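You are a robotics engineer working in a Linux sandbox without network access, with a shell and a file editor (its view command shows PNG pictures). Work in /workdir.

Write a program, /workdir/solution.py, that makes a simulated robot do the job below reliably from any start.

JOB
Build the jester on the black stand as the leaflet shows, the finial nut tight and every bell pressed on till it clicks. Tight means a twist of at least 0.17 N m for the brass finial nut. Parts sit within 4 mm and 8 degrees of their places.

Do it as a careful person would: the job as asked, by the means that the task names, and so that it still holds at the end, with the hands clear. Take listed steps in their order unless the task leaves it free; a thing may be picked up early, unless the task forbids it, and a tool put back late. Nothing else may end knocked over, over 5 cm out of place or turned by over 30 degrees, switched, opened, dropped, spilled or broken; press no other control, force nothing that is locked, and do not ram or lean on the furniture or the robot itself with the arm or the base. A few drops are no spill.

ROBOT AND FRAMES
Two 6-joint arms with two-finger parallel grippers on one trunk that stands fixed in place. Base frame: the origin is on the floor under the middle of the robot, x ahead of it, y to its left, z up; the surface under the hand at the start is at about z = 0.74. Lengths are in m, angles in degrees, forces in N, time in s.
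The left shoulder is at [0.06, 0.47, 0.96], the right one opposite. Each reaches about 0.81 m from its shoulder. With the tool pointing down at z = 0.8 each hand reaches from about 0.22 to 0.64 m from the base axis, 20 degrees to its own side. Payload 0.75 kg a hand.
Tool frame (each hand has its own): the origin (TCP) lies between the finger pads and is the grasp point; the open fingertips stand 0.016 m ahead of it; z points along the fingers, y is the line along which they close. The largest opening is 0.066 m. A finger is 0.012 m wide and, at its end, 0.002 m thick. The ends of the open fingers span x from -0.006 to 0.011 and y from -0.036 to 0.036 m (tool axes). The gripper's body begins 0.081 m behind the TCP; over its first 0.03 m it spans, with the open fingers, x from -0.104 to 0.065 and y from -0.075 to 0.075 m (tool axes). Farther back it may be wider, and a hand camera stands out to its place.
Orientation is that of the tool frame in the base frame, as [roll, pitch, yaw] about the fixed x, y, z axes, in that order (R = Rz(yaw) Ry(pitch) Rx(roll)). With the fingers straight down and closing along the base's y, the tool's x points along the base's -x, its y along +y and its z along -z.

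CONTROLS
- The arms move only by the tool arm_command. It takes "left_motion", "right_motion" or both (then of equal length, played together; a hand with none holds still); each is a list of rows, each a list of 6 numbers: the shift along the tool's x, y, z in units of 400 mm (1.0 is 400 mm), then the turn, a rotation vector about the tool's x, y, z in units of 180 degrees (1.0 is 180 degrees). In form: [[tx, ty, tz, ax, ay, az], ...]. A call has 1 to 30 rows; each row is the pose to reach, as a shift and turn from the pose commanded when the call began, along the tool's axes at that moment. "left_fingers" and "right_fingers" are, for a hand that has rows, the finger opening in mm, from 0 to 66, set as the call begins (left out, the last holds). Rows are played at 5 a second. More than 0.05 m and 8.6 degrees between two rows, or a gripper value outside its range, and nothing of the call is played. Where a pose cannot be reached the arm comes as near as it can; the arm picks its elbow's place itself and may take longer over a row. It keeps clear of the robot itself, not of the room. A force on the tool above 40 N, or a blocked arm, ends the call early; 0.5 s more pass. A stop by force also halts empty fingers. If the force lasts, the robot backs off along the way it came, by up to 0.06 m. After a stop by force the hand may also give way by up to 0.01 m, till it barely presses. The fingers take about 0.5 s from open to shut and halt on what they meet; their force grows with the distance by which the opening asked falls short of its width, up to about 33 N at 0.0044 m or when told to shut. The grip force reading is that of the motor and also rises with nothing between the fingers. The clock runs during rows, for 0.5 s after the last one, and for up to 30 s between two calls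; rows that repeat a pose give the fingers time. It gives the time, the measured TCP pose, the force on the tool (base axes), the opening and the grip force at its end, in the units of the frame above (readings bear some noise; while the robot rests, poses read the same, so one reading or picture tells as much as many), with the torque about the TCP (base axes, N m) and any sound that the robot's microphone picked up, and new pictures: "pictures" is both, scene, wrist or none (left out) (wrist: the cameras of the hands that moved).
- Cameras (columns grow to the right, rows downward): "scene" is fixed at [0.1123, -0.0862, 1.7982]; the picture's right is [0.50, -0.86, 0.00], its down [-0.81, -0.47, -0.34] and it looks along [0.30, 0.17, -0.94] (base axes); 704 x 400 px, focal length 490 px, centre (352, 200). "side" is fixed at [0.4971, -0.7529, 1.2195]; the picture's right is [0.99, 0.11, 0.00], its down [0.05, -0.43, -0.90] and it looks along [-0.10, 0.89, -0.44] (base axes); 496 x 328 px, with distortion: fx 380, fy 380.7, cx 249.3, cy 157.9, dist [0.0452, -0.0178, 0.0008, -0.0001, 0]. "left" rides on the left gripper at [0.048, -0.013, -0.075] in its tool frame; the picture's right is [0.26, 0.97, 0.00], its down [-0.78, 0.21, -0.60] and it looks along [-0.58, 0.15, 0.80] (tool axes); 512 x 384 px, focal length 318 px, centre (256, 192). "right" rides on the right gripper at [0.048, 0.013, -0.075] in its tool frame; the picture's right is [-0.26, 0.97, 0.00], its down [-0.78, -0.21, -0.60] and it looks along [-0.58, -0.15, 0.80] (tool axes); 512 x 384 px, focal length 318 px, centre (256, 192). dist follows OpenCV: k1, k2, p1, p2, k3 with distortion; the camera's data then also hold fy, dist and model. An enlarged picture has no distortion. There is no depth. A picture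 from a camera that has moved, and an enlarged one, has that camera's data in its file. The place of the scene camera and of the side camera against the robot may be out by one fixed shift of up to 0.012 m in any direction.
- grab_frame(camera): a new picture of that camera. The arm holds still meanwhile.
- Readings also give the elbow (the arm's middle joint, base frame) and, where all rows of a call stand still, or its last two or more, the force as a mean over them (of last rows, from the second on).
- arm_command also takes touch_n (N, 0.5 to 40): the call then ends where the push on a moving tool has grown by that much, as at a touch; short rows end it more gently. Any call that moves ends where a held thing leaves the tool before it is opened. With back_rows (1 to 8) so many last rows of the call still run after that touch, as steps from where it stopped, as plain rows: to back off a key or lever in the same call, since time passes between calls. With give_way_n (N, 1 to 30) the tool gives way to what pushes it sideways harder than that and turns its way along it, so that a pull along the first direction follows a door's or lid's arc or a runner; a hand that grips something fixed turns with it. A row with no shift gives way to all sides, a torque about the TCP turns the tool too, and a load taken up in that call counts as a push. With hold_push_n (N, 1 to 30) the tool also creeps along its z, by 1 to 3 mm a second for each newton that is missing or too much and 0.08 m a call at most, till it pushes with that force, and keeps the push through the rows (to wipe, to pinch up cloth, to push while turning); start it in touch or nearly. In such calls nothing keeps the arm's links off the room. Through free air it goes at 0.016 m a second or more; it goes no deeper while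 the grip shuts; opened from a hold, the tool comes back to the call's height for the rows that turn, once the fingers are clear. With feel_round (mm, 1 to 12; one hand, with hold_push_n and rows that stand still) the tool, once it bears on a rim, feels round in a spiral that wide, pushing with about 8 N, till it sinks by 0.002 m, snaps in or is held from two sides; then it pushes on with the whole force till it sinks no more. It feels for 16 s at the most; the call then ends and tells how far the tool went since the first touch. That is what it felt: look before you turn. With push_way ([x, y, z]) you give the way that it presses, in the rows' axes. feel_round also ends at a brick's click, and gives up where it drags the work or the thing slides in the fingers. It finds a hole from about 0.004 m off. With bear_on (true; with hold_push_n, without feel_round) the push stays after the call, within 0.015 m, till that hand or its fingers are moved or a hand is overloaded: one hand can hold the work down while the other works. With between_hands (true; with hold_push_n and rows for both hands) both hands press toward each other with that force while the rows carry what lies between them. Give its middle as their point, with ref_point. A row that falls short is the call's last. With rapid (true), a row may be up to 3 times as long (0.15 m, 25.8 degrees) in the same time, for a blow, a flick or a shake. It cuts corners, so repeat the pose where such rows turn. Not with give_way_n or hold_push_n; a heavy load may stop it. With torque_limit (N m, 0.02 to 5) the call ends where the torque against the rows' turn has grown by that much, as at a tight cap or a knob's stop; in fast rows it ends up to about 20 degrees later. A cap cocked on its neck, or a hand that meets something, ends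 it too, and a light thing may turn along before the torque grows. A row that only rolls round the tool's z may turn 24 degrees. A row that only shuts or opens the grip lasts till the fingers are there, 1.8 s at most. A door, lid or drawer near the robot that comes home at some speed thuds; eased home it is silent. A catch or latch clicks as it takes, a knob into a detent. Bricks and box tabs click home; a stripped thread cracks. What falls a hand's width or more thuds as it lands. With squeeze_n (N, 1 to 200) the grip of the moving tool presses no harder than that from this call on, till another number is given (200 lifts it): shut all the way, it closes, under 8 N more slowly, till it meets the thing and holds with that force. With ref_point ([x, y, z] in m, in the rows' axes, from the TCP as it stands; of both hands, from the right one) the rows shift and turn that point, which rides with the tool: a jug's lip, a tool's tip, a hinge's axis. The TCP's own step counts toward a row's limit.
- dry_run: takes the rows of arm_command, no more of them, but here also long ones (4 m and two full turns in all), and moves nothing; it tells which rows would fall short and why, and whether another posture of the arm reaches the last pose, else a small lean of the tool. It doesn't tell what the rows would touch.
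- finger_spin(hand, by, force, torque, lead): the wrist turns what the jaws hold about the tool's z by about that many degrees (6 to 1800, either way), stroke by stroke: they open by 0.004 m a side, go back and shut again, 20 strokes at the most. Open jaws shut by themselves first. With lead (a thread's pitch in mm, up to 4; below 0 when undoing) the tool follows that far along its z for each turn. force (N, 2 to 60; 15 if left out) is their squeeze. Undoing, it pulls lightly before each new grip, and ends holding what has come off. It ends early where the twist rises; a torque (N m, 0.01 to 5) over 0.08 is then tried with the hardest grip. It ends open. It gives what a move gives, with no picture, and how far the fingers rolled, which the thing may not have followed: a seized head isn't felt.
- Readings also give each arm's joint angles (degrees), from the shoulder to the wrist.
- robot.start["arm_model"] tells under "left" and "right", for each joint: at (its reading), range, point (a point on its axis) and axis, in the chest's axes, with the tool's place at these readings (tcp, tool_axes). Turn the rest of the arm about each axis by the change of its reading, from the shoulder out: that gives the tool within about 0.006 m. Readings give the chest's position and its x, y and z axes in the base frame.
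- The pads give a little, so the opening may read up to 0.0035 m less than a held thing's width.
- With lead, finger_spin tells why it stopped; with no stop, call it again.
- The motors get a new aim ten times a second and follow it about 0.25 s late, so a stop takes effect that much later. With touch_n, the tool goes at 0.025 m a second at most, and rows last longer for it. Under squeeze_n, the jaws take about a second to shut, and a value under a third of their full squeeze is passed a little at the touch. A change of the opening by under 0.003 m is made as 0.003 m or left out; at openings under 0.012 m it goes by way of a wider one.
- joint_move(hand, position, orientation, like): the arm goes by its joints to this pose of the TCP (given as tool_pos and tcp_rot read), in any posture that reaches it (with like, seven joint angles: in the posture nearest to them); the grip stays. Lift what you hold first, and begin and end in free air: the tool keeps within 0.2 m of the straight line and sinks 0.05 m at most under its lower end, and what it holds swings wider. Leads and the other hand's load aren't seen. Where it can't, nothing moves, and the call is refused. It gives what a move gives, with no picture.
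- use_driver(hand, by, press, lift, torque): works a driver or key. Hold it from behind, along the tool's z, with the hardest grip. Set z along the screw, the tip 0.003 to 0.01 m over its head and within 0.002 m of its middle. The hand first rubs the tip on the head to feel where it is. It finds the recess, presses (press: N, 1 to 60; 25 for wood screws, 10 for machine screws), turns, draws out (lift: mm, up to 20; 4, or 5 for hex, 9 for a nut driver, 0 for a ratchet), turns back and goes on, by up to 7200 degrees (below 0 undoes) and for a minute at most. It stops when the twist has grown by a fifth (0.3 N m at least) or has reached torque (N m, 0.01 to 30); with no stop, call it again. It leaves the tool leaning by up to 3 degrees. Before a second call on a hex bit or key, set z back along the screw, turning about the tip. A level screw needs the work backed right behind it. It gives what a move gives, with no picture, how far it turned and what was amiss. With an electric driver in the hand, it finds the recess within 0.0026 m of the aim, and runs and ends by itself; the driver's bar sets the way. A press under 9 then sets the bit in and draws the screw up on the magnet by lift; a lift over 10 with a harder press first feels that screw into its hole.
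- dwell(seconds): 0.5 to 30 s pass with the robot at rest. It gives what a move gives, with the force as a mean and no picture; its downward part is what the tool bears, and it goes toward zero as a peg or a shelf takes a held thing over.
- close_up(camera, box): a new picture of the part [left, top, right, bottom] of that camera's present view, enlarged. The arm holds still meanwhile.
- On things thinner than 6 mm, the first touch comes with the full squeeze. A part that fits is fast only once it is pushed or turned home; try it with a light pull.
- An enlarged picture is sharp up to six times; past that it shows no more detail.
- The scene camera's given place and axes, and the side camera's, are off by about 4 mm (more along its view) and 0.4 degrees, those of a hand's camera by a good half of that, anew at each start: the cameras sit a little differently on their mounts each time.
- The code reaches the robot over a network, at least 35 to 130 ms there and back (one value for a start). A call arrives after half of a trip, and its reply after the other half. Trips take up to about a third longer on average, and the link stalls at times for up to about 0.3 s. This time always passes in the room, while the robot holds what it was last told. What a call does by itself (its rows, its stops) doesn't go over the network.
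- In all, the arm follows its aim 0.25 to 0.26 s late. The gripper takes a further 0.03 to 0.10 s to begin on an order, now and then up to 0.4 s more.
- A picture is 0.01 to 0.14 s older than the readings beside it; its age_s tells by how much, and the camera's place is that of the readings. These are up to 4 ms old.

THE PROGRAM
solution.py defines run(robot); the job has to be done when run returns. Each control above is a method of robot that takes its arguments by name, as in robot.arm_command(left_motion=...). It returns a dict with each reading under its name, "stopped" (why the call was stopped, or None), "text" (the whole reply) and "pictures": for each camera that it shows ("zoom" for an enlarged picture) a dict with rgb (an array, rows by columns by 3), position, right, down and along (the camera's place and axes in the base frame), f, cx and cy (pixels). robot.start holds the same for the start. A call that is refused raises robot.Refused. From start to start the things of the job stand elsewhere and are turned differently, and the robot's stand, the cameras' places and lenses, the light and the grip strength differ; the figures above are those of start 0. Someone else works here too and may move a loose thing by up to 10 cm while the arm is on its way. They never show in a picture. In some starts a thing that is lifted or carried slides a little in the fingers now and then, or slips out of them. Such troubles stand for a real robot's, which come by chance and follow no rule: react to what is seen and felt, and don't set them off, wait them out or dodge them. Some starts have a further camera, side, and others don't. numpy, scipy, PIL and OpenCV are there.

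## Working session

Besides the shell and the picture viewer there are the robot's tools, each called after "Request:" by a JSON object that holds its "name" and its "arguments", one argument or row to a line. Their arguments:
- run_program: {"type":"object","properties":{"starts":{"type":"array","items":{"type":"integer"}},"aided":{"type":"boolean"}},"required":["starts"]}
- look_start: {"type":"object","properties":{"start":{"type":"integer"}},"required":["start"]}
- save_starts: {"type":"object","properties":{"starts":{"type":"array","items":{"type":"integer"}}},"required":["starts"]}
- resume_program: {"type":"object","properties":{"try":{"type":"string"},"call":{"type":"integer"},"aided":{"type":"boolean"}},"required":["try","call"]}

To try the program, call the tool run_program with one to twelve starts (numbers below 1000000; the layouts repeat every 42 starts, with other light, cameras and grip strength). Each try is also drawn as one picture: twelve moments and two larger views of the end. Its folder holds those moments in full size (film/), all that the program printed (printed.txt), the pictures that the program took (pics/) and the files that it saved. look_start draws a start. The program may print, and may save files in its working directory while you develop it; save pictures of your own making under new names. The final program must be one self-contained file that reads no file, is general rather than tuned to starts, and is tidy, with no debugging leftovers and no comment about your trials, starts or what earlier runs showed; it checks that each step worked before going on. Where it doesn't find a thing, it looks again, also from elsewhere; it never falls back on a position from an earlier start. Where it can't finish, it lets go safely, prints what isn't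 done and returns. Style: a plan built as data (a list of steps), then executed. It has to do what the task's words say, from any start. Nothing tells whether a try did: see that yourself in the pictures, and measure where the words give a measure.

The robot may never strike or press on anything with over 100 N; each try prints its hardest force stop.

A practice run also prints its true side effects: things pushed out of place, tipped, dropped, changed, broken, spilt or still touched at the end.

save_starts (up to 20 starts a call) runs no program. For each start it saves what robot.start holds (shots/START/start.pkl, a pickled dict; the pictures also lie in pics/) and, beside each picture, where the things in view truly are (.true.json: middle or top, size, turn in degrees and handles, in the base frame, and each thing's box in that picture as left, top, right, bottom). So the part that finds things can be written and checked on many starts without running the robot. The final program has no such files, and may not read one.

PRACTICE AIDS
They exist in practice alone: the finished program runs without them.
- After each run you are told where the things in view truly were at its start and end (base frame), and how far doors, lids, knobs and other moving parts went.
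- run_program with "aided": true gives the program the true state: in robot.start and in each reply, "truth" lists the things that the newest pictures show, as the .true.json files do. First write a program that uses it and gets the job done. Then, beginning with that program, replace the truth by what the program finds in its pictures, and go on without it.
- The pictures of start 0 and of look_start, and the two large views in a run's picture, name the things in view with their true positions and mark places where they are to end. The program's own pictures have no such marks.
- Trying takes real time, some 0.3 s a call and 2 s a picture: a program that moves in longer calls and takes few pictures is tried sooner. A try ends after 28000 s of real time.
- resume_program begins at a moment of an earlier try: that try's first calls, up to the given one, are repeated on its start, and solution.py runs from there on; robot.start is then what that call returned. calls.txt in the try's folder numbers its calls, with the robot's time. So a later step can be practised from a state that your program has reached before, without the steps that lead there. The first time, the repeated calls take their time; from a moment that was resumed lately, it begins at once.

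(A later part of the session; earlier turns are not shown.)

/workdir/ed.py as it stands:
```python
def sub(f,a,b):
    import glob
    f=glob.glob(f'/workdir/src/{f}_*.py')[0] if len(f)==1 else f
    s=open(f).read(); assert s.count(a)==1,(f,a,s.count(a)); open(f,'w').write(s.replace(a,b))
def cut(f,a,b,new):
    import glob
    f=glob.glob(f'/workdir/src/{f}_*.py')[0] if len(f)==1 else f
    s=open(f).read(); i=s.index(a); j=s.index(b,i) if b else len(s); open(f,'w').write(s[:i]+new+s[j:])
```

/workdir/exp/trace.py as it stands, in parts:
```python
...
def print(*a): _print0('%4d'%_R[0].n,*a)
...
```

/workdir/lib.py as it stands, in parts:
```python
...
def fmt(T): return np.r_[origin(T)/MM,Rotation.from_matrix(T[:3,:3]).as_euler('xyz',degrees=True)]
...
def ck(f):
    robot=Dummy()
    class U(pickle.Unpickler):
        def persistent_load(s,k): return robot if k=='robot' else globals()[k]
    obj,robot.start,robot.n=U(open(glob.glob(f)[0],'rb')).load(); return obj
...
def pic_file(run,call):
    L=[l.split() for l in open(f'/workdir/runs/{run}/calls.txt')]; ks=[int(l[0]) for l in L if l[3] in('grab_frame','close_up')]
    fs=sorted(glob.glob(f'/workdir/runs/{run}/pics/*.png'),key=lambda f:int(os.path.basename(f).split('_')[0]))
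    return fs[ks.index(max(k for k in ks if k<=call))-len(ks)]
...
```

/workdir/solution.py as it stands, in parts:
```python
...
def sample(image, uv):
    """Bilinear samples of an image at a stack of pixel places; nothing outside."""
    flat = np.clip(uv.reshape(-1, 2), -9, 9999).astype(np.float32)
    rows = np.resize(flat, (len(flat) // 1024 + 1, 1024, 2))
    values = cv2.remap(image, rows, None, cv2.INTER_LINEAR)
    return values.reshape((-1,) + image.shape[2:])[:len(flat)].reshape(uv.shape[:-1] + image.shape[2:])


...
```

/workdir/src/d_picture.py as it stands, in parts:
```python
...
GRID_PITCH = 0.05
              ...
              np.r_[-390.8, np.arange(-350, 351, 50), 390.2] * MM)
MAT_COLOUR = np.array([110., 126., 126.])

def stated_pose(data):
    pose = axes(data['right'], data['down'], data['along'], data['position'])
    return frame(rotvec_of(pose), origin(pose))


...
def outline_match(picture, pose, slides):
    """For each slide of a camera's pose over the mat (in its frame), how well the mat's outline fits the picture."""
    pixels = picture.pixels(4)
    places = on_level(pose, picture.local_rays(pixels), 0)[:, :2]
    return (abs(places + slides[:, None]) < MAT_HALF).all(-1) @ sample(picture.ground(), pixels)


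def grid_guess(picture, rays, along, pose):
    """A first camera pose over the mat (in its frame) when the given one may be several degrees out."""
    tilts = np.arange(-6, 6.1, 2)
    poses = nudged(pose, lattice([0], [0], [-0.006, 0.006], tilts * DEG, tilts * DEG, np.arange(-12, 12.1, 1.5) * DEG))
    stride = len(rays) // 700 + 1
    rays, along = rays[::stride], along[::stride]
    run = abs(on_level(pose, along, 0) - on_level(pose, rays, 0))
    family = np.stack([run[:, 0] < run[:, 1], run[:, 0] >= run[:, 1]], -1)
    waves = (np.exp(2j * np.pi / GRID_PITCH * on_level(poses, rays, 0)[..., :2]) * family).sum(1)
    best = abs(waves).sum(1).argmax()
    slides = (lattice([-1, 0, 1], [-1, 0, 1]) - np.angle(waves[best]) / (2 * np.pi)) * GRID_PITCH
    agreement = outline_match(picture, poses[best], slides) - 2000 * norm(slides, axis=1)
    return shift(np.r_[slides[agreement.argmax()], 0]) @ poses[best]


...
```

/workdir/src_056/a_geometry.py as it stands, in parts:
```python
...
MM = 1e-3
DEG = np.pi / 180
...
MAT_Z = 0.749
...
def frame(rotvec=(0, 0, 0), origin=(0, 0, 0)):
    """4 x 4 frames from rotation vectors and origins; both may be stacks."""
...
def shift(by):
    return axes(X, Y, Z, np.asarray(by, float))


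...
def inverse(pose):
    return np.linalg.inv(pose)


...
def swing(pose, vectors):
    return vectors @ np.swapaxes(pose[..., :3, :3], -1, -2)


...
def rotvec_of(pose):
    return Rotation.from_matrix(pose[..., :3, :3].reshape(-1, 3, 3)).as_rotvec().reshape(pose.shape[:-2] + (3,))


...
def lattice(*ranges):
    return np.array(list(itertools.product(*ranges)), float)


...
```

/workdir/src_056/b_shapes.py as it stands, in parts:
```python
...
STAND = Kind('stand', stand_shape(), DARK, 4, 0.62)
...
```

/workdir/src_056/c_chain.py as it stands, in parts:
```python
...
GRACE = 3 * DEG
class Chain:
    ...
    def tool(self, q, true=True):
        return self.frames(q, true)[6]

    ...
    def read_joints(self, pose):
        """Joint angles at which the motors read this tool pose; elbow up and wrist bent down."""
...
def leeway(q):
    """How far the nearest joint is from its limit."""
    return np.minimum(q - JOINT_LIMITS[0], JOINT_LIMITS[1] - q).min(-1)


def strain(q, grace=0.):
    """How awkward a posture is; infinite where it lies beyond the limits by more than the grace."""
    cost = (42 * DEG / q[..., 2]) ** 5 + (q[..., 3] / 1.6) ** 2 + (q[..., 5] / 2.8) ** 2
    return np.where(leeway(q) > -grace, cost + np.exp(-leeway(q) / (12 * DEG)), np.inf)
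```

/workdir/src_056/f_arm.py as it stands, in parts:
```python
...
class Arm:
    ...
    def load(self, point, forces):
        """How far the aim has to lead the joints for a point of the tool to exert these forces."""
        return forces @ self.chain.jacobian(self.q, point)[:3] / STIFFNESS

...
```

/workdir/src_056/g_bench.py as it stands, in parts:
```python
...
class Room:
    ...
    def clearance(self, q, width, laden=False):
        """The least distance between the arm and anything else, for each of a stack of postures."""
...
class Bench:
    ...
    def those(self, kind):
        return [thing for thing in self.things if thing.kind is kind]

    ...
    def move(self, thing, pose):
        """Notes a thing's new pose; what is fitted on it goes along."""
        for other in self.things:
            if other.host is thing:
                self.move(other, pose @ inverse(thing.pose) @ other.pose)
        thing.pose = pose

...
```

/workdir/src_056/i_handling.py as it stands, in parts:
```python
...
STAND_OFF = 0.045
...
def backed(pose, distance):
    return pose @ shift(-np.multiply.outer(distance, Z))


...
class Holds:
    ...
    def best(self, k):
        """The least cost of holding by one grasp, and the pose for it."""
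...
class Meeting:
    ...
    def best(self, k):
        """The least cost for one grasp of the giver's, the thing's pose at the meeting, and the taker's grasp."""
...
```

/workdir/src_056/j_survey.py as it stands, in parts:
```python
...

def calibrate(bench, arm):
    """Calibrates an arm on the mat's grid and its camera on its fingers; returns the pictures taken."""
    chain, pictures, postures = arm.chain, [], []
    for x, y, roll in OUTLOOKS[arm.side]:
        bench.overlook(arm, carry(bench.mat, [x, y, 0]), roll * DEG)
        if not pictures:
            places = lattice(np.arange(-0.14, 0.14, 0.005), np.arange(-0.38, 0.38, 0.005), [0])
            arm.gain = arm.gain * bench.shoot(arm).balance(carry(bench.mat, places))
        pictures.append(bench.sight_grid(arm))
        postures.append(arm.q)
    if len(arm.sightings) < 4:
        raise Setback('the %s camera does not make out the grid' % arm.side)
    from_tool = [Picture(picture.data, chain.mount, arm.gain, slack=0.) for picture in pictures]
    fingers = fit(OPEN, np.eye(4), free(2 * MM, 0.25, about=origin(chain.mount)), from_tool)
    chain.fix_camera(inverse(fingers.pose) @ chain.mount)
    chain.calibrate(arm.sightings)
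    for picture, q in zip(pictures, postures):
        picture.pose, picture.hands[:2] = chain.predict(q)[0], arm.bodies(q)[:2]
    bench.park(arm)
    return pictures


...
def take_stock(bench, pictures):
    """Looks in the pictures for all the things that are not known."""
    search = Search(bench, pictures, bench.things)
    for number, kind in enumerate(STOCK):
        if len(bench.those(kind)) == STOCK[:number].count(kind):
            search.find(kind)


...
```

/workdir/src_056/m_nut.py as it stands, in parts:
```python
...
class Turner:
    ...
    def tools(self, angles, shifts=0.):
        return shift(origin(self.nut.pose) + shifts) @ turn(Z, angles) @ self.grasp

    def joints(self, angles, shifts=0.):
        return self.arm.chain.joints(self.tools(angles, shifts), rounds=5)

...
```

```bash
cd /workdir && cat src/m_nut.py
```

```text
# ---------------------------------------------------------------- the nut

LEAD = 1 * MM / (2 * np.pi)
SNUG, TIGHT, AMPLY_TIGHT = 0.15, 0.18, 0.26
TURNING_GRASPS = round_grasps(25, 10, 5.5, [0])[0]


class Turner:
    """Turns the nut about the post's axis in strokes, the hand leaning if it cannot stand upright there."""

    def __init__(self, bench, arm):
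        self.bench, self.arm = bench, arm
        (self.stand,), (self.crown,), (self.nut,) = map(bench.those, (STAND, CROWN, NUT))
        room, angles, options = Room(bench, arm, bench.bodies(self.nut)), np.arange(0, -720, -7.5) * DEG, []
        for grasp in TURNING_GRASPS:
            lean = abs(grasp.frame[0, 2])
            self.grasp = shift(-grasp.frame[0, 3] * (lean < 0.01) * X) @ grasp.frame
            q = self.joints(angles)
            costs = np.where((leeway(q) > 4 * DEG) & (room.clearance(q, grasp.opening) > MM), strain(q), np.inf)
            for count in (25, 19, 14, 10, 7):
                means = np.lib.stride_tricks.sliding_window_view(costs, count).mean(1)
                options.append((0.5 * means.min() + 4 * lean + 30 / count, self.grasp, angles[means.argmin():][:count]))
        self.cost, self.grasp, self.angles = cheapest(options)
        self.home = origin(self.stand.pose)

    def tools(self, angles, shifts=0.):
        return shift(origin(self.nut.pose) + shifts) @ turn(Z, angles) @ self.grasp

    def joints(self, angles, shifts=0.):
        return self.arm.chain.joints(self.tools(angles, shifts), rounds=5)

    def look(self):
        """Sees where the crown is now; returns the nut's height over it, and how far the crown has turned."""
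        bench, crown, nut = self.bench, self.crown, self.nut
        pictures = [bench.shoot(self.arm, origin(nut.pose), 0.036)]
        seen = max((fit(CROWN.shape, pose, free([1.2 * MM, 1.2 * MM, 0], [0, 0, 3]), pictures, bench.bodies(crown))
                    for pose in crown.pose @ turn(Z, np.arange(10, -50, -5) * DEG)), key=lambda f: f.share)
        if seen.share < 0.45 * CROWN.clarity:
            raise Setback('the crown is not where it was')
        turned = -gap(crown.pose, seen.pose)[5]
        bench.move(self.stand, seen.pose @ inverse(crown.pose) @ self.stand.pose)
        starts = shift(origin(crown.pose) + np.outer(CROWN_HOLE[2] + np.arange(7), MM * Z))
        nut.pose = bench.refit(nut, free([0, 0, 0.6 * MM], 0), pictures, starts).pose
        return nut.pose[2, 3] - crown.pose[2, 3] - CROWN_HOLE[2] * MM, turned

    def grip(self):
        self.arm.settle(self.tools(self.angles[0]), -Z, within=0.6 * MM)
        self.arm.fingers(0, 5, squeeze_n=200)
        if self.arm.width < 18 * MM:
            raise Setback('the fingers missed the nut')

    def turn(self, angles, push):
        """Turns on, bearing down and drawing a creeping stand back; returns the motors' twist, friction included."""
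        arm, angles, back = self.arm, np.atleast_1d(angles), (self.home - origin(self.stand.pose)) * [1, 1, 0]
        turned, pull = self.angles[0] - angles, unit(back) * 3 * MM * ramp(norm(back), 0.01, 0.02)
        shifts = np.outer(turned, -LEAD * Z) + np.outer(ramp(turned, 0, 45 * DEG), pull)
        arm.play(arm.led(self.joints(angles, shifts), arm.load(PINCH, -push * Z)))
        return -arm.wrench @ gap(*arm.chain.tool(self.joints(angles[-1] - np.array([0, DEG])), true=False)) / DEG

    def release(self):
        self.arm.ease()
        self.arm.fingers(TURNING_GRASPS.opening[0], 2)

    def turn_back(self, angle):
        self.arm.play(self.arm.led(self.joints(np.r_[angle, self.angles[self.angles >= angle][::-1]], MM * Z)))
        self.arm.take_aim()

    def run_down(self):
        """Turns in long strokes till the nut is nearly down; returns how far it still has to go."""
        to_go = np.inf
        while True:
            height, turned = self.look()
            to_go = min(to_go, height)
            angles = self.angles[LEAD * (self.angles[0] - self.angles) < to_go - 0.5 * MM]
            if len(angles) < 7 or turned > 15 * DEG:
                break
            self.grip()
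            self.turn(angles, 4)
            self.release()
            self.turn_back(angles[-1])
            to_go -= 0.6 * LEAD * np.ptp(angles)
        if height > 2 * MM:
            raise Setback('the nut does not go down')
        return height

    def feel(self, push, enough):
        """Makes a short stroke step by step, till the twist is enough; returns its running means over five steps."""
        twists = []
        for angle in np.linspace(*self.angles[[0, 6]], 16)[1:]:
            twists.append(self.turn(angle, push))
            if len(twists) > 5 and np.mean(twists[-5:]) > enough:
                break
        self.release()
        self.turn_back(angle)
        return np.convolve(twists, np.full(5, 0.2), 'valid')

    def tighten(self, height):
        """Turns with the hardest grip till a stroke ends on an ample twist.
        Less will do where the fingers keep slipping on the nut, or the stand turns along."""
        idle, enough = self.feel(0, np.inf).mean(), AMPLY_TIGHT
        for _ in range(int((max(height, 0) + 2 * MM) / LEAD / np.ptp(self.angles[:7]))):
            self.grip()
            twists, turned = self.feel(5, idle + enough) - idle, self.look()[1]
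            if twists[-1] > enough:
                return print('The nut is tight with %.2f N m' % twists[-1])
            if twists.max() > SNUG:
                enough = TIGHT if turned > 12 * DEG else max(TIGHT, enough - 0.02)
        raise Setback('the nut does not get tight')


def screw_tight(bench, place, crown):
    turner = min((Turner(bench, arm) for arm in bench.arms), key=lambda turner: turner.cost)
    if turner.cost == np.inf:
        raise Setback('neither hand has room to turn the nut')
    arm = turner.arm
    sight_host(bench, arm, crown, origin(place.seat))
    tool = turner.tools(turner.angles[0])
    bench.travel(arm, arm.chain.joints(backed(tool, STAND_OFF)), TURNING_GRASPS.opening[0])
    arm.glide(backed(tool, 3 * MM))
    turner.tighten(turner.run_down())
    turner.nut.seat = place.seat
    let_go(arm)
```

Request:
{"name": "save_starts", "arguments": {
  "starts": [57408,45705,33159]
}}

```text
shots/57408: start.pkl, pics/000_scene.true.json, pics/000_right.true.json, pics/000_left.true.json, pics/000_side.true.json
shots/45705: start.pkl, pics/000_scene.true.json, pics/000_right.true.json, pics/000_left.true.json, pics/000_side.true.json
shots/33159: start.pkl, pics/000_scene.true.json, pics/000_right.true.json, pics/000_left.true.json, pics/000_side.true.json
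```

```bash
cd /workdir && python3 - <<'E'
exec(open('/workdir/ed.py').read())
sub('d',"""MAT_COLOUR = np""","""CELL_SLIDES = lattice([-1, 0, 1], [-1, 0, 1]) * GRID_PITCH
MAT_COLOUR = np""")
sub('d',"""    slides = (lattice([-1, 0, 1], [-1, 0, 1]) - np.angle(waves[best]) / (2 * np.pi)) * GRID_PITCH
""","""    slides = CELL_SLIDES - np.angle(waves[best]) / (2 * np.pi) * GRID_PITCH
""")
sub('j',"""def calibrate(bench, arm):""","""def recount_cells(bench, arm, pictures):
    \"\"\"The grid looks the same a cell further on: moves an arm's sightings to where the mat's outline fits best.\"\"\"
    matches = sum(outline_match(picture, inverse(bench.mat) @ picture.pose, CELL_SLIDES) for picture in pictures)
    slide = shift(swing(bench.mat, np.r_[CELL_SLIDES[matches.argmax()], 0]))
    arm.sightings = [(q, slide @ seen, covariance) for q, seen, covariance in arm.sightings]


def calibrate(bench, arm):""")
sub('j',"""does not make out the grid' % arm.side)
""","""does not make out the grid' % arm.side)
    recount_cells(bench, arm, pictures)
""")
E
python3 q65.py 056_start73501; grep -h -B3 -A2 "fell short" runs/0[45]*/log.txt | cut -c1-260 | head -80
```

```text
[454.05   4.04 749.     0.     0.    -0.5 ]
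left [0.84 1.68 3.44 1.86 0.37 0.54]
[[-4.16 19.96 -0.85 -0.08  0.79  0.14]
 [-0.   -0.25 -0.03  0.03 -0.95  0.  ]
 [-0.01 -0.25  0.16 -0.09  0.18 -0.02]
 [-0.26 -0.24 -0.04 -1.78 -0.    0.12]
 [-0.26 -0.21 -0.01 -0.   -2.46  0.06]
 [-0.56 -0.25  0.47 -4.23 -0.   -0.02]
 [ 0.13  0.09 -0.04  0.07 -0.1  -0.09]]
mount [-0.67  1.77 -1.16 -0.2   0.15 -0.4 ]
right [1.3  3.98 8.27 5.51 3.04 1.66]
[[-13.15  16.24   0.58   0.08  -0.43  -1.27]
 [ -0.01   0.28   0.02  -0.01   0.65  -0.01]
 [ -0.59   0.28  -0.03   0.13  -0.41  -0.15]
 [  0.12   0.29   0.3    1.96   0.03   0.  ]
 [  0.11  -0.1   -0.23   0.    -1.98  -0.11]
 [ -0.24  -0.1    0.2    2.04  -0.    -0.  ]
 [ -0.46   0.16   0.08  -0.02   0.04   0.07]]
mount [-0.7  -1.22  1.49  0.43 -0.02  0.26]
 223    grip1 0.50 [-0.9 -0.7 0.7 3.2 -0.3 22.8] w 17.4 #34
 228    grip1 0.50 [0.0 0.1 -0.1 -0.2 -0.2 -0.2] w 17.4 #35
 230    >> 230 left hand out of reach, approached as far as the arm can: row 29 (row 29: the arm would meet the other arm; short by 0.035 m and 0.0 degrees)
 231 Setback: the left arm fell short
 231 CHECKPOINT 231 setback
 231   free_hands
 235    >> 235 right hand out of reach, approached as far as the arm can: row 1 (row 1: the arm would meet the other arm; short by 0.017 m and 1.0 degrees)
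 236 Setback: the right arm fell short
 236 CHECKPOINT 236 setback
 236   free_hands
 240    >> 240 right hand out of reach, approached as far as the arm can: row 1 (row 1: the arm would meet the other arm; short by 0.005 m and 0.0 degrees)
 241 Setback: the right arm fell short
 241 CHECKPOINT 241 setback
 241   free_hands
 245    >> 245 right hand out of reach, approached as far as the arm can: row 2 (row 2: the arm would meet the other arm; short by 0.006 m and 0.0 degrees)
 246 Setback: the right arm fell short
 246 CHECKPOINT 246 setback
 246   free_hands
 251    grip1 0.49 [-0.0 -0.0 0.0 0.0 0.0 -0.3] w 17.4 #36
 251   set_down
 252    >> 252 left hand out of reach, approached as far as the arm can: row 1 (row 1: the arm would meet the other arm; short by 0.026 m and 1.0 degrees)
 253 Setback: the left arm fell short
 253 CHECKPOINT 253 setback
 253   free_hands
```

```bash
cd /workdir && grep -h "out of reach" runs/0[345]*/log.txt | sed 's/.*can: //' | sed 's/[0-9.]\+/N/g' | cut -c1-150 | sort | uniq -c | sort -rn | head; python3 - <<'E'
L=[l.split() for l in open('/workdir/runs/056_start57408/calls.txt')]
m={'arm_command':'a','joint_move':'j','grab_frame':'G','close_up':'Z'}
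s=''.join(m.get(l[3],'?') for l in L)
for i in range(600,1400,100): print(i+1,L[i][1],s[i:i+100])
print([l for l in L if len(l)>4][:10])
E
python3 -c "
import pickle;s=pickle.load(open('/workdir/shots/57408/start.pkl','rb'));print(s['arm_model']['left']['range'])"
```

```text
      5 row N (row N: the arm would meet the other arm; short by N m and N degrees)
      1 row N (row N: joint N at its end (N is at the shoulder); short by N m and N degrees)', "right joints allow a turn about the tool's z of: [N, -N]"] ['s
601 1132.3 aaaaaaaaaaaaaaaaaaaaaaajGZajGZajajajGZajGZajGZajGZajGZajGZaajGZaaaaaaZaaaaZajaaaZGaaaaaaaaaaaaaaaaaa
701 1300.2 aaaajGZajGZajGZajGZajGZajGZaajGZaaaaaaZaaaaZajaaZGaaaaaaaaaaaaaaajGZajGZajGZajGZajGZajGZaajGZaaaaaaZ
801 1469.3 aaaaZajaaaZZajGZaaaaZZZaaaaajaajGZajGZajGZajGZaajaZaaaaaaajaaajajajajajajajajaajGZajajajajajajajajaj
901 1661.7 ajajajajajajajajajajGZajGZaajajajajaajGZajGZaajaZaaaaaaaaaajZaaaaaaaaaajZaaaaaaaajZaaaaaaaaaajZaaaaa
1001 1874.9 aaajZaaaaaaaaaajZaaaaaajZaaaaaaaajZaaaaaaaajZaaaaaaaajZaaaaaaaajZaaaaaaajZaaaaaaajZaaaaaaajZaaaaaaaa
1101 2117.2 ajZaaaaaaaaajZaaaaaaaaaaaaaaaaaajaaaaaaaaaaaaaaaaaaaaajZaaaaaaaaaaaaaaaaaaaaaaaajZaaaaaaaaaaaaaaaaaa
1201 2236.4 aajZaaaaaaaaaaaajZaaaajGZajGZajajGZaajGZaajGZaaaaaaZaaaaZajaaaaaajGZajGZajGZajGZaaajGZaaaaaaZaaaaZaj
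1301 2431.0 aaaZZajGZajGZaaaaaaaaaaaaaaaaajaajGZajGZajGZajGZaajGZaaaaZaaaaZajaaaaaaajGZajGZajajGZajGZajaajGZaaaa
[]
[[-175.0, 175.0], [-104.0, 70.0], [0.0, 0.0], [2.0, 178.0], [-175.0, 175.0], [-105.0, 126.0], [-175.0, 175.0]]
```

```bash
cd /workdir && sed -n 846,885p runs/056_start57408/calls.txt | tr '\n' ';'; echo; cat > q67.py <<'E'
import sys; sys.argv=['',sys.argv[1]]
exec(open('q65.py').read())
take_stock(B,pics)
import pickle
for t in B.things: print(t.kind.name,fmt(t.pose))
a=B.arms[0]
for c in (851,948,960,972,1035):
    f=pic_file(R,c); d=json.load(open(f[:-4]+'.json')); q=a.chain.read_joints(stated_pose(d)@inverse(a.chain.mount)); print(c,f[-14:],q/DEG,fmt(a.chain.tool(q)))
E
timeout 500 python3 q67.py 056_start57408
```

```text
846 1560.1 s close_up;847 1566.5 s arm_command;848 1568.0 s arm_command;849 1568.8 s joint_move;850 1571.8 s arm_command;851 1571.9 s close_up;852 1575.0 s arm_command;853 1577.6 s arm_command;854 1580.2 s arm_command;855 1582.8 s arm_command;856 1585.4 s arm_command;857 1587.2 s arm_command;858 1588.2 s arm_command;859 1589.3 s joint_move;860 1590.7 s arm_command;861 1592.1 s arm_command;862 1595.2 s arm_command;863 1596.3 s joint_move;864 1597.7 s arm_command;865 1598.5 s joint_move;866 1603.1 s arm_command;867 1604.3 s joint_move;868 1605.7 s arm_command;869 1606.8 s joint_move;870 1608.2 s arm_command;871 1609.0 s joint_move;872 1613.2 s arm_command;873 1614.2 s joint_move;874 1615.6 s arm_command;875 1616.6 s joint_move;876 1618.0 s arm_command;877 1618.8 s joint_move;878 1626.9 s arm_command;879 1629.3 s arm_command;880 1630.4 s joint_move;881 1630.5 s grab_frame;882 1630.6 s close_up;883 1633.5 s arm_command;884 1634.6 s joint_move;885 1636.0 s arm_command;
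[491.6   87.43 749.     0.     0.    -1.  ]
left [0.15 0.44 0.46 0.38 0.29 0.23]
[[-10.67   1.39  -0.6    0.14  -0.1   -0.75]
 [  0.12   0.02  -0.02  -0.     0.    -0.01]
 [  0.05   0.02   0.01  -0.01   0.15   0.02]
 [  0.21   0.02  -0.01   2.91   0.     0.01]
 [  0.2    0.11  -0.09   0.01  -1.54   0.03]
 [ -0.24   0.11  -0.33  -0.55  -0.    -0.01]
 [  0.14   0.11   0.04   0.01  -0.03  -0.03]]
mount [ 2.04  0.33  2.55 -0.29  0.07 -0.33]
right [2.06 5.81 0.78 2.05 0.06 1.24]
[[-2.62  8.91 -1.53 -0.25  0.02  0.86]
 [ 0.18  0.17 -0.06 -0.05  0.15  0.01]
 [-0.41  0.17 -0.02  0.05 -0.6   0.01]
 [ 0.4   0.16  0.08 -3.39  0.   -0.06]
 [ 0.4  -0.07 -0.01 -0.01  1.61 -0.04]
 [-0.57 -0.08 -0.55  0.3   0.    0.01]
 [-0.45  0.13 -0.02  0.1   0.07  0.08]]
mount [-1.44 -1.13  2.87  0.08 -0.    0.26]
rack [ 551.91 -167.42  749.      0.      0.    179.08]
leaflet [711.55  54.48 740.     0.     0.    -3.91]
stand [506.7   87.37 749.     0.     0.    39.3 ]
ruff [557.48 301.26 748.76   0.04  -0.25  44.04]
frill [491.96 500.55 744.45  -9.45  -3.57 -21.05]
crown [418.29 223.59 747.96   0.41   0.87  36.75]
head [407.85 313.55 748.34   2.36  -1.79 133.63]
red horn [677.76 -59.75 731.39  -3.28  31.12 120.7 ]
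green horn [ 651.76 -331.61  748.72  -89.82    5.34  -12.8 ]
red horn [ 623.98 -180.62  757.27   90.91    1.98  153.09]
green horn [ 607.46 -244.05  756.07  -71.51   34.92  -14.26]
nut [402.01 413.27 747.72  -0.06  -0.17  -0.  ]
gold bell [346.1  -35.34 748.97  -4.06   1.22  -0.05]
gold bell [ 348.46 -211.24  748.24   -2.63   -0.94    0.04]
gold bell [388.29 -40.34 748.53  -0.81   1.09   0.  ]
gold bell [ 434.65 -119.53  748.25    4.96    2.07    0.11]
silver bell [ 344.77 -131.15  743.21   -0.45    3.59   -0.13]
silver bell [ 328.05 -167.87  745.2    -1.42    5.72   -0.02]
silver bell [ 340.   -302.5   749.16    6.24   -1.17   -0.1 ]
851 s/912_zoom.png [-44.96  56.63  20.82  11.39  99.45 -73.04] [ 496.94   82.65  945.96 -179.42   14.89 -149.49]
948 /1006_zoom.png [-61.93  30.67  67.58  37.61  79.01 -44.28] [401.65  65.26 990.   149.87  27.89 146.81]
960 /1011_zoom.png [-45.05  52.18  32.91  11.6   92.09 -74.81] [ 494.44   85.78  928.24 -179.59   15.22 -149.68]
972 /1024_zoom.png [-44.91  52.74  32.73  11.41  92.28 -74.25] [ 494.61   86.69  923.36  179.76   14.89 -150.23]
1035 /1100_zoom.png [-45.11  51.74  35.09  11.64  91.02 -75.11] [ 492.34   87.18  921.21  179.78   15.1  -149.9 ]
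```

```bash
cd /workdir && sed -n '/^def round_grasps/,/^$/p' src/b_shapes.py; python3 - <<'E'
exec(open('/workdir/ed.py').read())
sub('m',"""            q = self.joints(angles)
            costs = np.where((leeway(q) > 4 * DEG) & (room.clearance(q, grasp.opening) > MM), strain(q), np.inf)
""","""            q, backed_off = self.joints(angles), arm.chain.joints(backed(self.tools(angles), STAND_OFF))
            possible = (leeway(q) > 4 * DEG) & (leeway(backed_off) > -GRACE) & (room.clearance(q, grasp.opening) > MM)
            costs = np.where(possible, strain(q), np.inf)
""")
E
cat > q68.py <<'E'
from lib import *
import lib
New=Turner
ns=dict(vars(lib)); exec(open('src_056/m_nut.py').read(),ns); Old=ns['Turner']
R='055_start22030'
f=[l for l in open(f'runs/{R}/log.txt') if 'CHECKPOINT' in l and 'nut' in l][0]; print(f)
B=ck(f'runs/{R}/ck_{int(f.split()[0]):04d}.pkl'); st=B.those(STAND)[0]; print(fmt(st.pose),B.arms[0].chain.crook/DEG)
B.things=[t for t in B.things if t.host or t is st]
for x,y in [(x,0.07) for x in np.arange(.43,.57,.01)]+[(.5,-.03),(.52,0),(.54,0)]:
    B.move(st,shift([x,y,MAT_Z])@frame(rotvec_of(st.pose))); out=[]
    for T in (Old,New):
        t=min((T(B,a) for a in B.arms),key=lambda t:t.cost)
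        q=t.joints(t.angles); qb=t.arm.chain.joints(backed(t.tools(t.angles[0]),STAND_OFF))
        out.append('%5s cost %.1f lean %2.0f n %2d elbow %.0f..%.0f back %.0f |'%(t.arm.side,t.cost,np.arcsin(abs(t.grasp[0,2]))/DEG,len(t.angles),q[:,2].min()/DEG,q[:,2].max()/DEG,qb[2]/DEG))
    print('%.2f %.2f'%(x,y),*out,flush=True)
E
timeout 500 python3 q68.py
```

```text
def round_grasps(width, height, floor, headings=range(0, 360, 15), lean_cost=2.5):
    """Grasps across a round body at a height, the fingertips staying above the floor (mm); then those from the side."""
    steep = np.array([62, 80, 100, 125, 150])
    heading, pitch = lattice(headings, np.r_[np.arange(-52.5, 53, 7.5), steep, -steep]).T * DEG
    from_above = abs(pitch) < 1
    beyond = np.minimum((height - floor - 5 * abs(np.sin(pitch))) / np.cos(pitch), height - floor)
    beyond = np.where(from_above, beyond, 0.6 * (height - floor)) * MM
    frames = shift(height * MM * Z) @ tool_axes(heading, pitch) @ shift(beyond[:, None] * Z - FINGERTIP)
    widths = np.full(len(frames), width * MM)
    costs = np.where(from_above, lean_cost * (pitch - 0.1) ** 2, 8 * abs(pitch))
    grasps = Grasps(frames, widths, np.minimum(widths + 10 * MM, FULLY_OPEN), costs)
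    return grasps[from_above], grasps[~from_above]

 699 CHECKPOINT 699 nut

[490.61  57.44 749.56   0.     0.    92.12] 11.233259481651485
0.43 0.07  left cost 1.4 lean  0 n 25 elbow 62..62 back 55 |  left cost 1.4 lean  0 n 25 elbow 62..62 back 55 |
0.44 0.07  left cost 1.4 lean  0 n 25 elbow 59..59 back 51 |  left cost 1.4 lean  0 n 25 elbow 59..59 back 51 |
0.45 0.07  left cost 1.4 lean  0 n 25 elbow 56..56 back 48 |  left cost 1.4 lean  0 n 25 elbow 56..56 back 48 |
0.46 0.07  left cost 1.5 lean  0 n 25 elbow 52..52 back 43 |  left cost 1.5 lean  0 n 25 elbow 52..52 back 43 |
0.47 0.07  left cost 1.6 lean  0 n 25 elbow 48..48 back 38 |  left cost 1.6 lean  0 n 25 elbow 48..48 back 38 |
0.48 0.07  left cost 1.8 lean  0 n 25 elbow 44..44 back 32 |  left cost 1.8 lean  0 n 25 elbow 44..44 back 32 |
0.49 0.07  left cost 2.2 lean  0 n 25 elbow 39..39 back 23 |  left cost 2.2 lean  0 n 25 elbow 39..39 back 23 |
0.50 0.07  left cost 2.5 lean  7 n 25 elbow 30..50 back 11 |  left cost 2.6 lean  7 n 19 elbow 39..50 back 30 |
0.51 0.07  left cost 2.9 lean 15 n 19 elbow 39..60 back 30 |  left cost 2.9 lean 15 n 19 elbow 39..60 back 30 |
0.52 0.07  left cost 3.1 lean 15 n 19 elbow 34..57 back 19 |  left cost 3.4 lean 23 n 19 elbow 40..69 back 33 |
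0.53 0.07  left cost 3.5 lean 23 n 19 elbow 35..66 back 25 |  left cost 3.5 lean 23 n 19 elbow 35..66 back 25 |
0.54 0.07  left cost 3.7 lean 23 n 19 elbow 28..63 back 11 |  left cost 3.8 lean 15 n 14 elbow 34..49 back 31 |
0.55 0.07  left cost 4.0 lean 23 n 14 elbow 41..59 back 44 |  left cost 4.0 lean 23 n 14 elbow 41..59 back 44 |
0.56 0.07  left cost 4.1 lean 23 n 14 elbow 34..56 back 39 |  left cost 4.1 lean 23 n 14 elbow 34..56 back 39 |
0.50 -0.03 right cost 4.4 lean 30 n 14 elbow 43..65 back 44 | right cost 4.4 lean 30 n 14 elbow 43..65 back 44 |
0.52 0.00  left cost 4.6 lean 30 n 14 elbow 33..61 back 44 |  left cost 4.6 lean 30 n 14 elbow 33..61 back 44 |
0.54 0.00  left cost 4.9 lean 38 n 14 elbow 35..66 back 39 |  left cost 4.9 lean 38 n 14 elbow 35..66 back 39 |
```

```bash
cd /workdir && cat src/?_*.py > solution.py && python3 -c "import solution; print('ok')" && awk 'length>120' solution.py | wc -l && diff solution.py old/solution_056.py; cp solution.py old/solution_057.py && rm -rf src_057 && cp -r src src_057 && python3 q65.py 056_start45705 | grep -A1 "^left\|^right" && python3 - <<'E'
import random,glob,re
used={int(re.search(r'start(\d+)',d).group(1)) for d in glob.glob('/workdir/runs/*_start*')}
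out=[]
for l in random.sample(range(42),10):
    while True:
        n=l+42*random.randrange(5,2000)
        if n not in used: break
    out.append(n)
print(out,[n%42 for n in out])
E
```

```text
ok
0
581d580
< CELL_SLIDES = lattice([-1, 0, 1], [-1, 0, 1]) * GRID_PITCH
722,728d720
< def outline_match(picture, pose, slides):
<     """For each slide of a camera's pose over the mat (in its frame), how well the mat's outline fits the picture."""
<     pixels = picture.pixels(4)
<     places = on_level(pose, picture.local_rays(pixels), 0)[:, :2]
<     return (abs(places + slides[:, None]) < MAT_HALF).all(-1) @ sample(picture.ground(), pixels)
< 
< 
739,740c731,735
<     slides = CELL_SLIDES - np.angle(waves[best]) / (2 * np.pi) * GRID_PITCH
<     agreement = outline_match(picture, poses[best], slides) - 2000 * norm(slides, axis=1)
---
>     slides = (lattice([-1, 0, 1], [-1, 0, 1]) - np.angle(waves[best]) / (2 * np.pi)) * GRID_PITCH
>     pixels = picture.pixels(4)
>     places = on_level(poses[best], picture.local_rays(pixels), 0)[:, :2]
>     inside = (abs(places + slides[:, None]) < MAT_HALF).all(-1)
>     agreement = inside @ sample(picture.ground(), pixels) - 2000 * norm(slides, axis=1)
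1748,1754d1742
< def recount_cells(bench, arm, pictures):
<     """The grid looks the same a cell further on: moves an arm's sightings to where the mat's outline fits best."""
<     matches = sum(outline_match(picture, inverse(bench.mat) @ picture.pose, CELL_SLIDES) for picture in pictures)
<     slide = shift(swing(bench.mat, np.r_[CELL_SLIDES[matches.argmax()], 0]))
<     arm.sightings = [(q, slide @ seen, covariance) for q, seen, covariance in arm.sightings]
< 
< 
1767d1754
<     recount_cells(bench, arm, pictures)
2538,2540c2525,2526
<             q, backed_off = self.joints(angles), arm.chain.joints(backed(self.tools(angles), STAND_OFF))
<             possible = (leeway(q) > 4 * DEG) & (leeway(backed_off) > -GRACE) & (room.clearance(q, grasp.opening) > MM)
<             costs = np.where(possible, strain(q), np.inf)
---
>             q = self.joints(angles)
>             costs = np.where((leeway(q) > 4 * DEG) & (room.clearance(q, grasp.opening) > MM), strain(q), np.inf)
left [5.76 1.01 1.15 6.83 3.45 3.35]
[[-19.35   5.31  -0.79   0.07   0.39  -0.13]
--
right [0.21 5.37 4.25 4.15 0.5  0.87]
[[-15.68   4.02  -0.69   0.25  -0.08  -0.43]
[13423, 81686, 340, 19642, 37711, 83465, 2956, 1709, 81488, 80040] [25, 38, 4, 28, 37, 11, 16, 29, 8, 30]
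```

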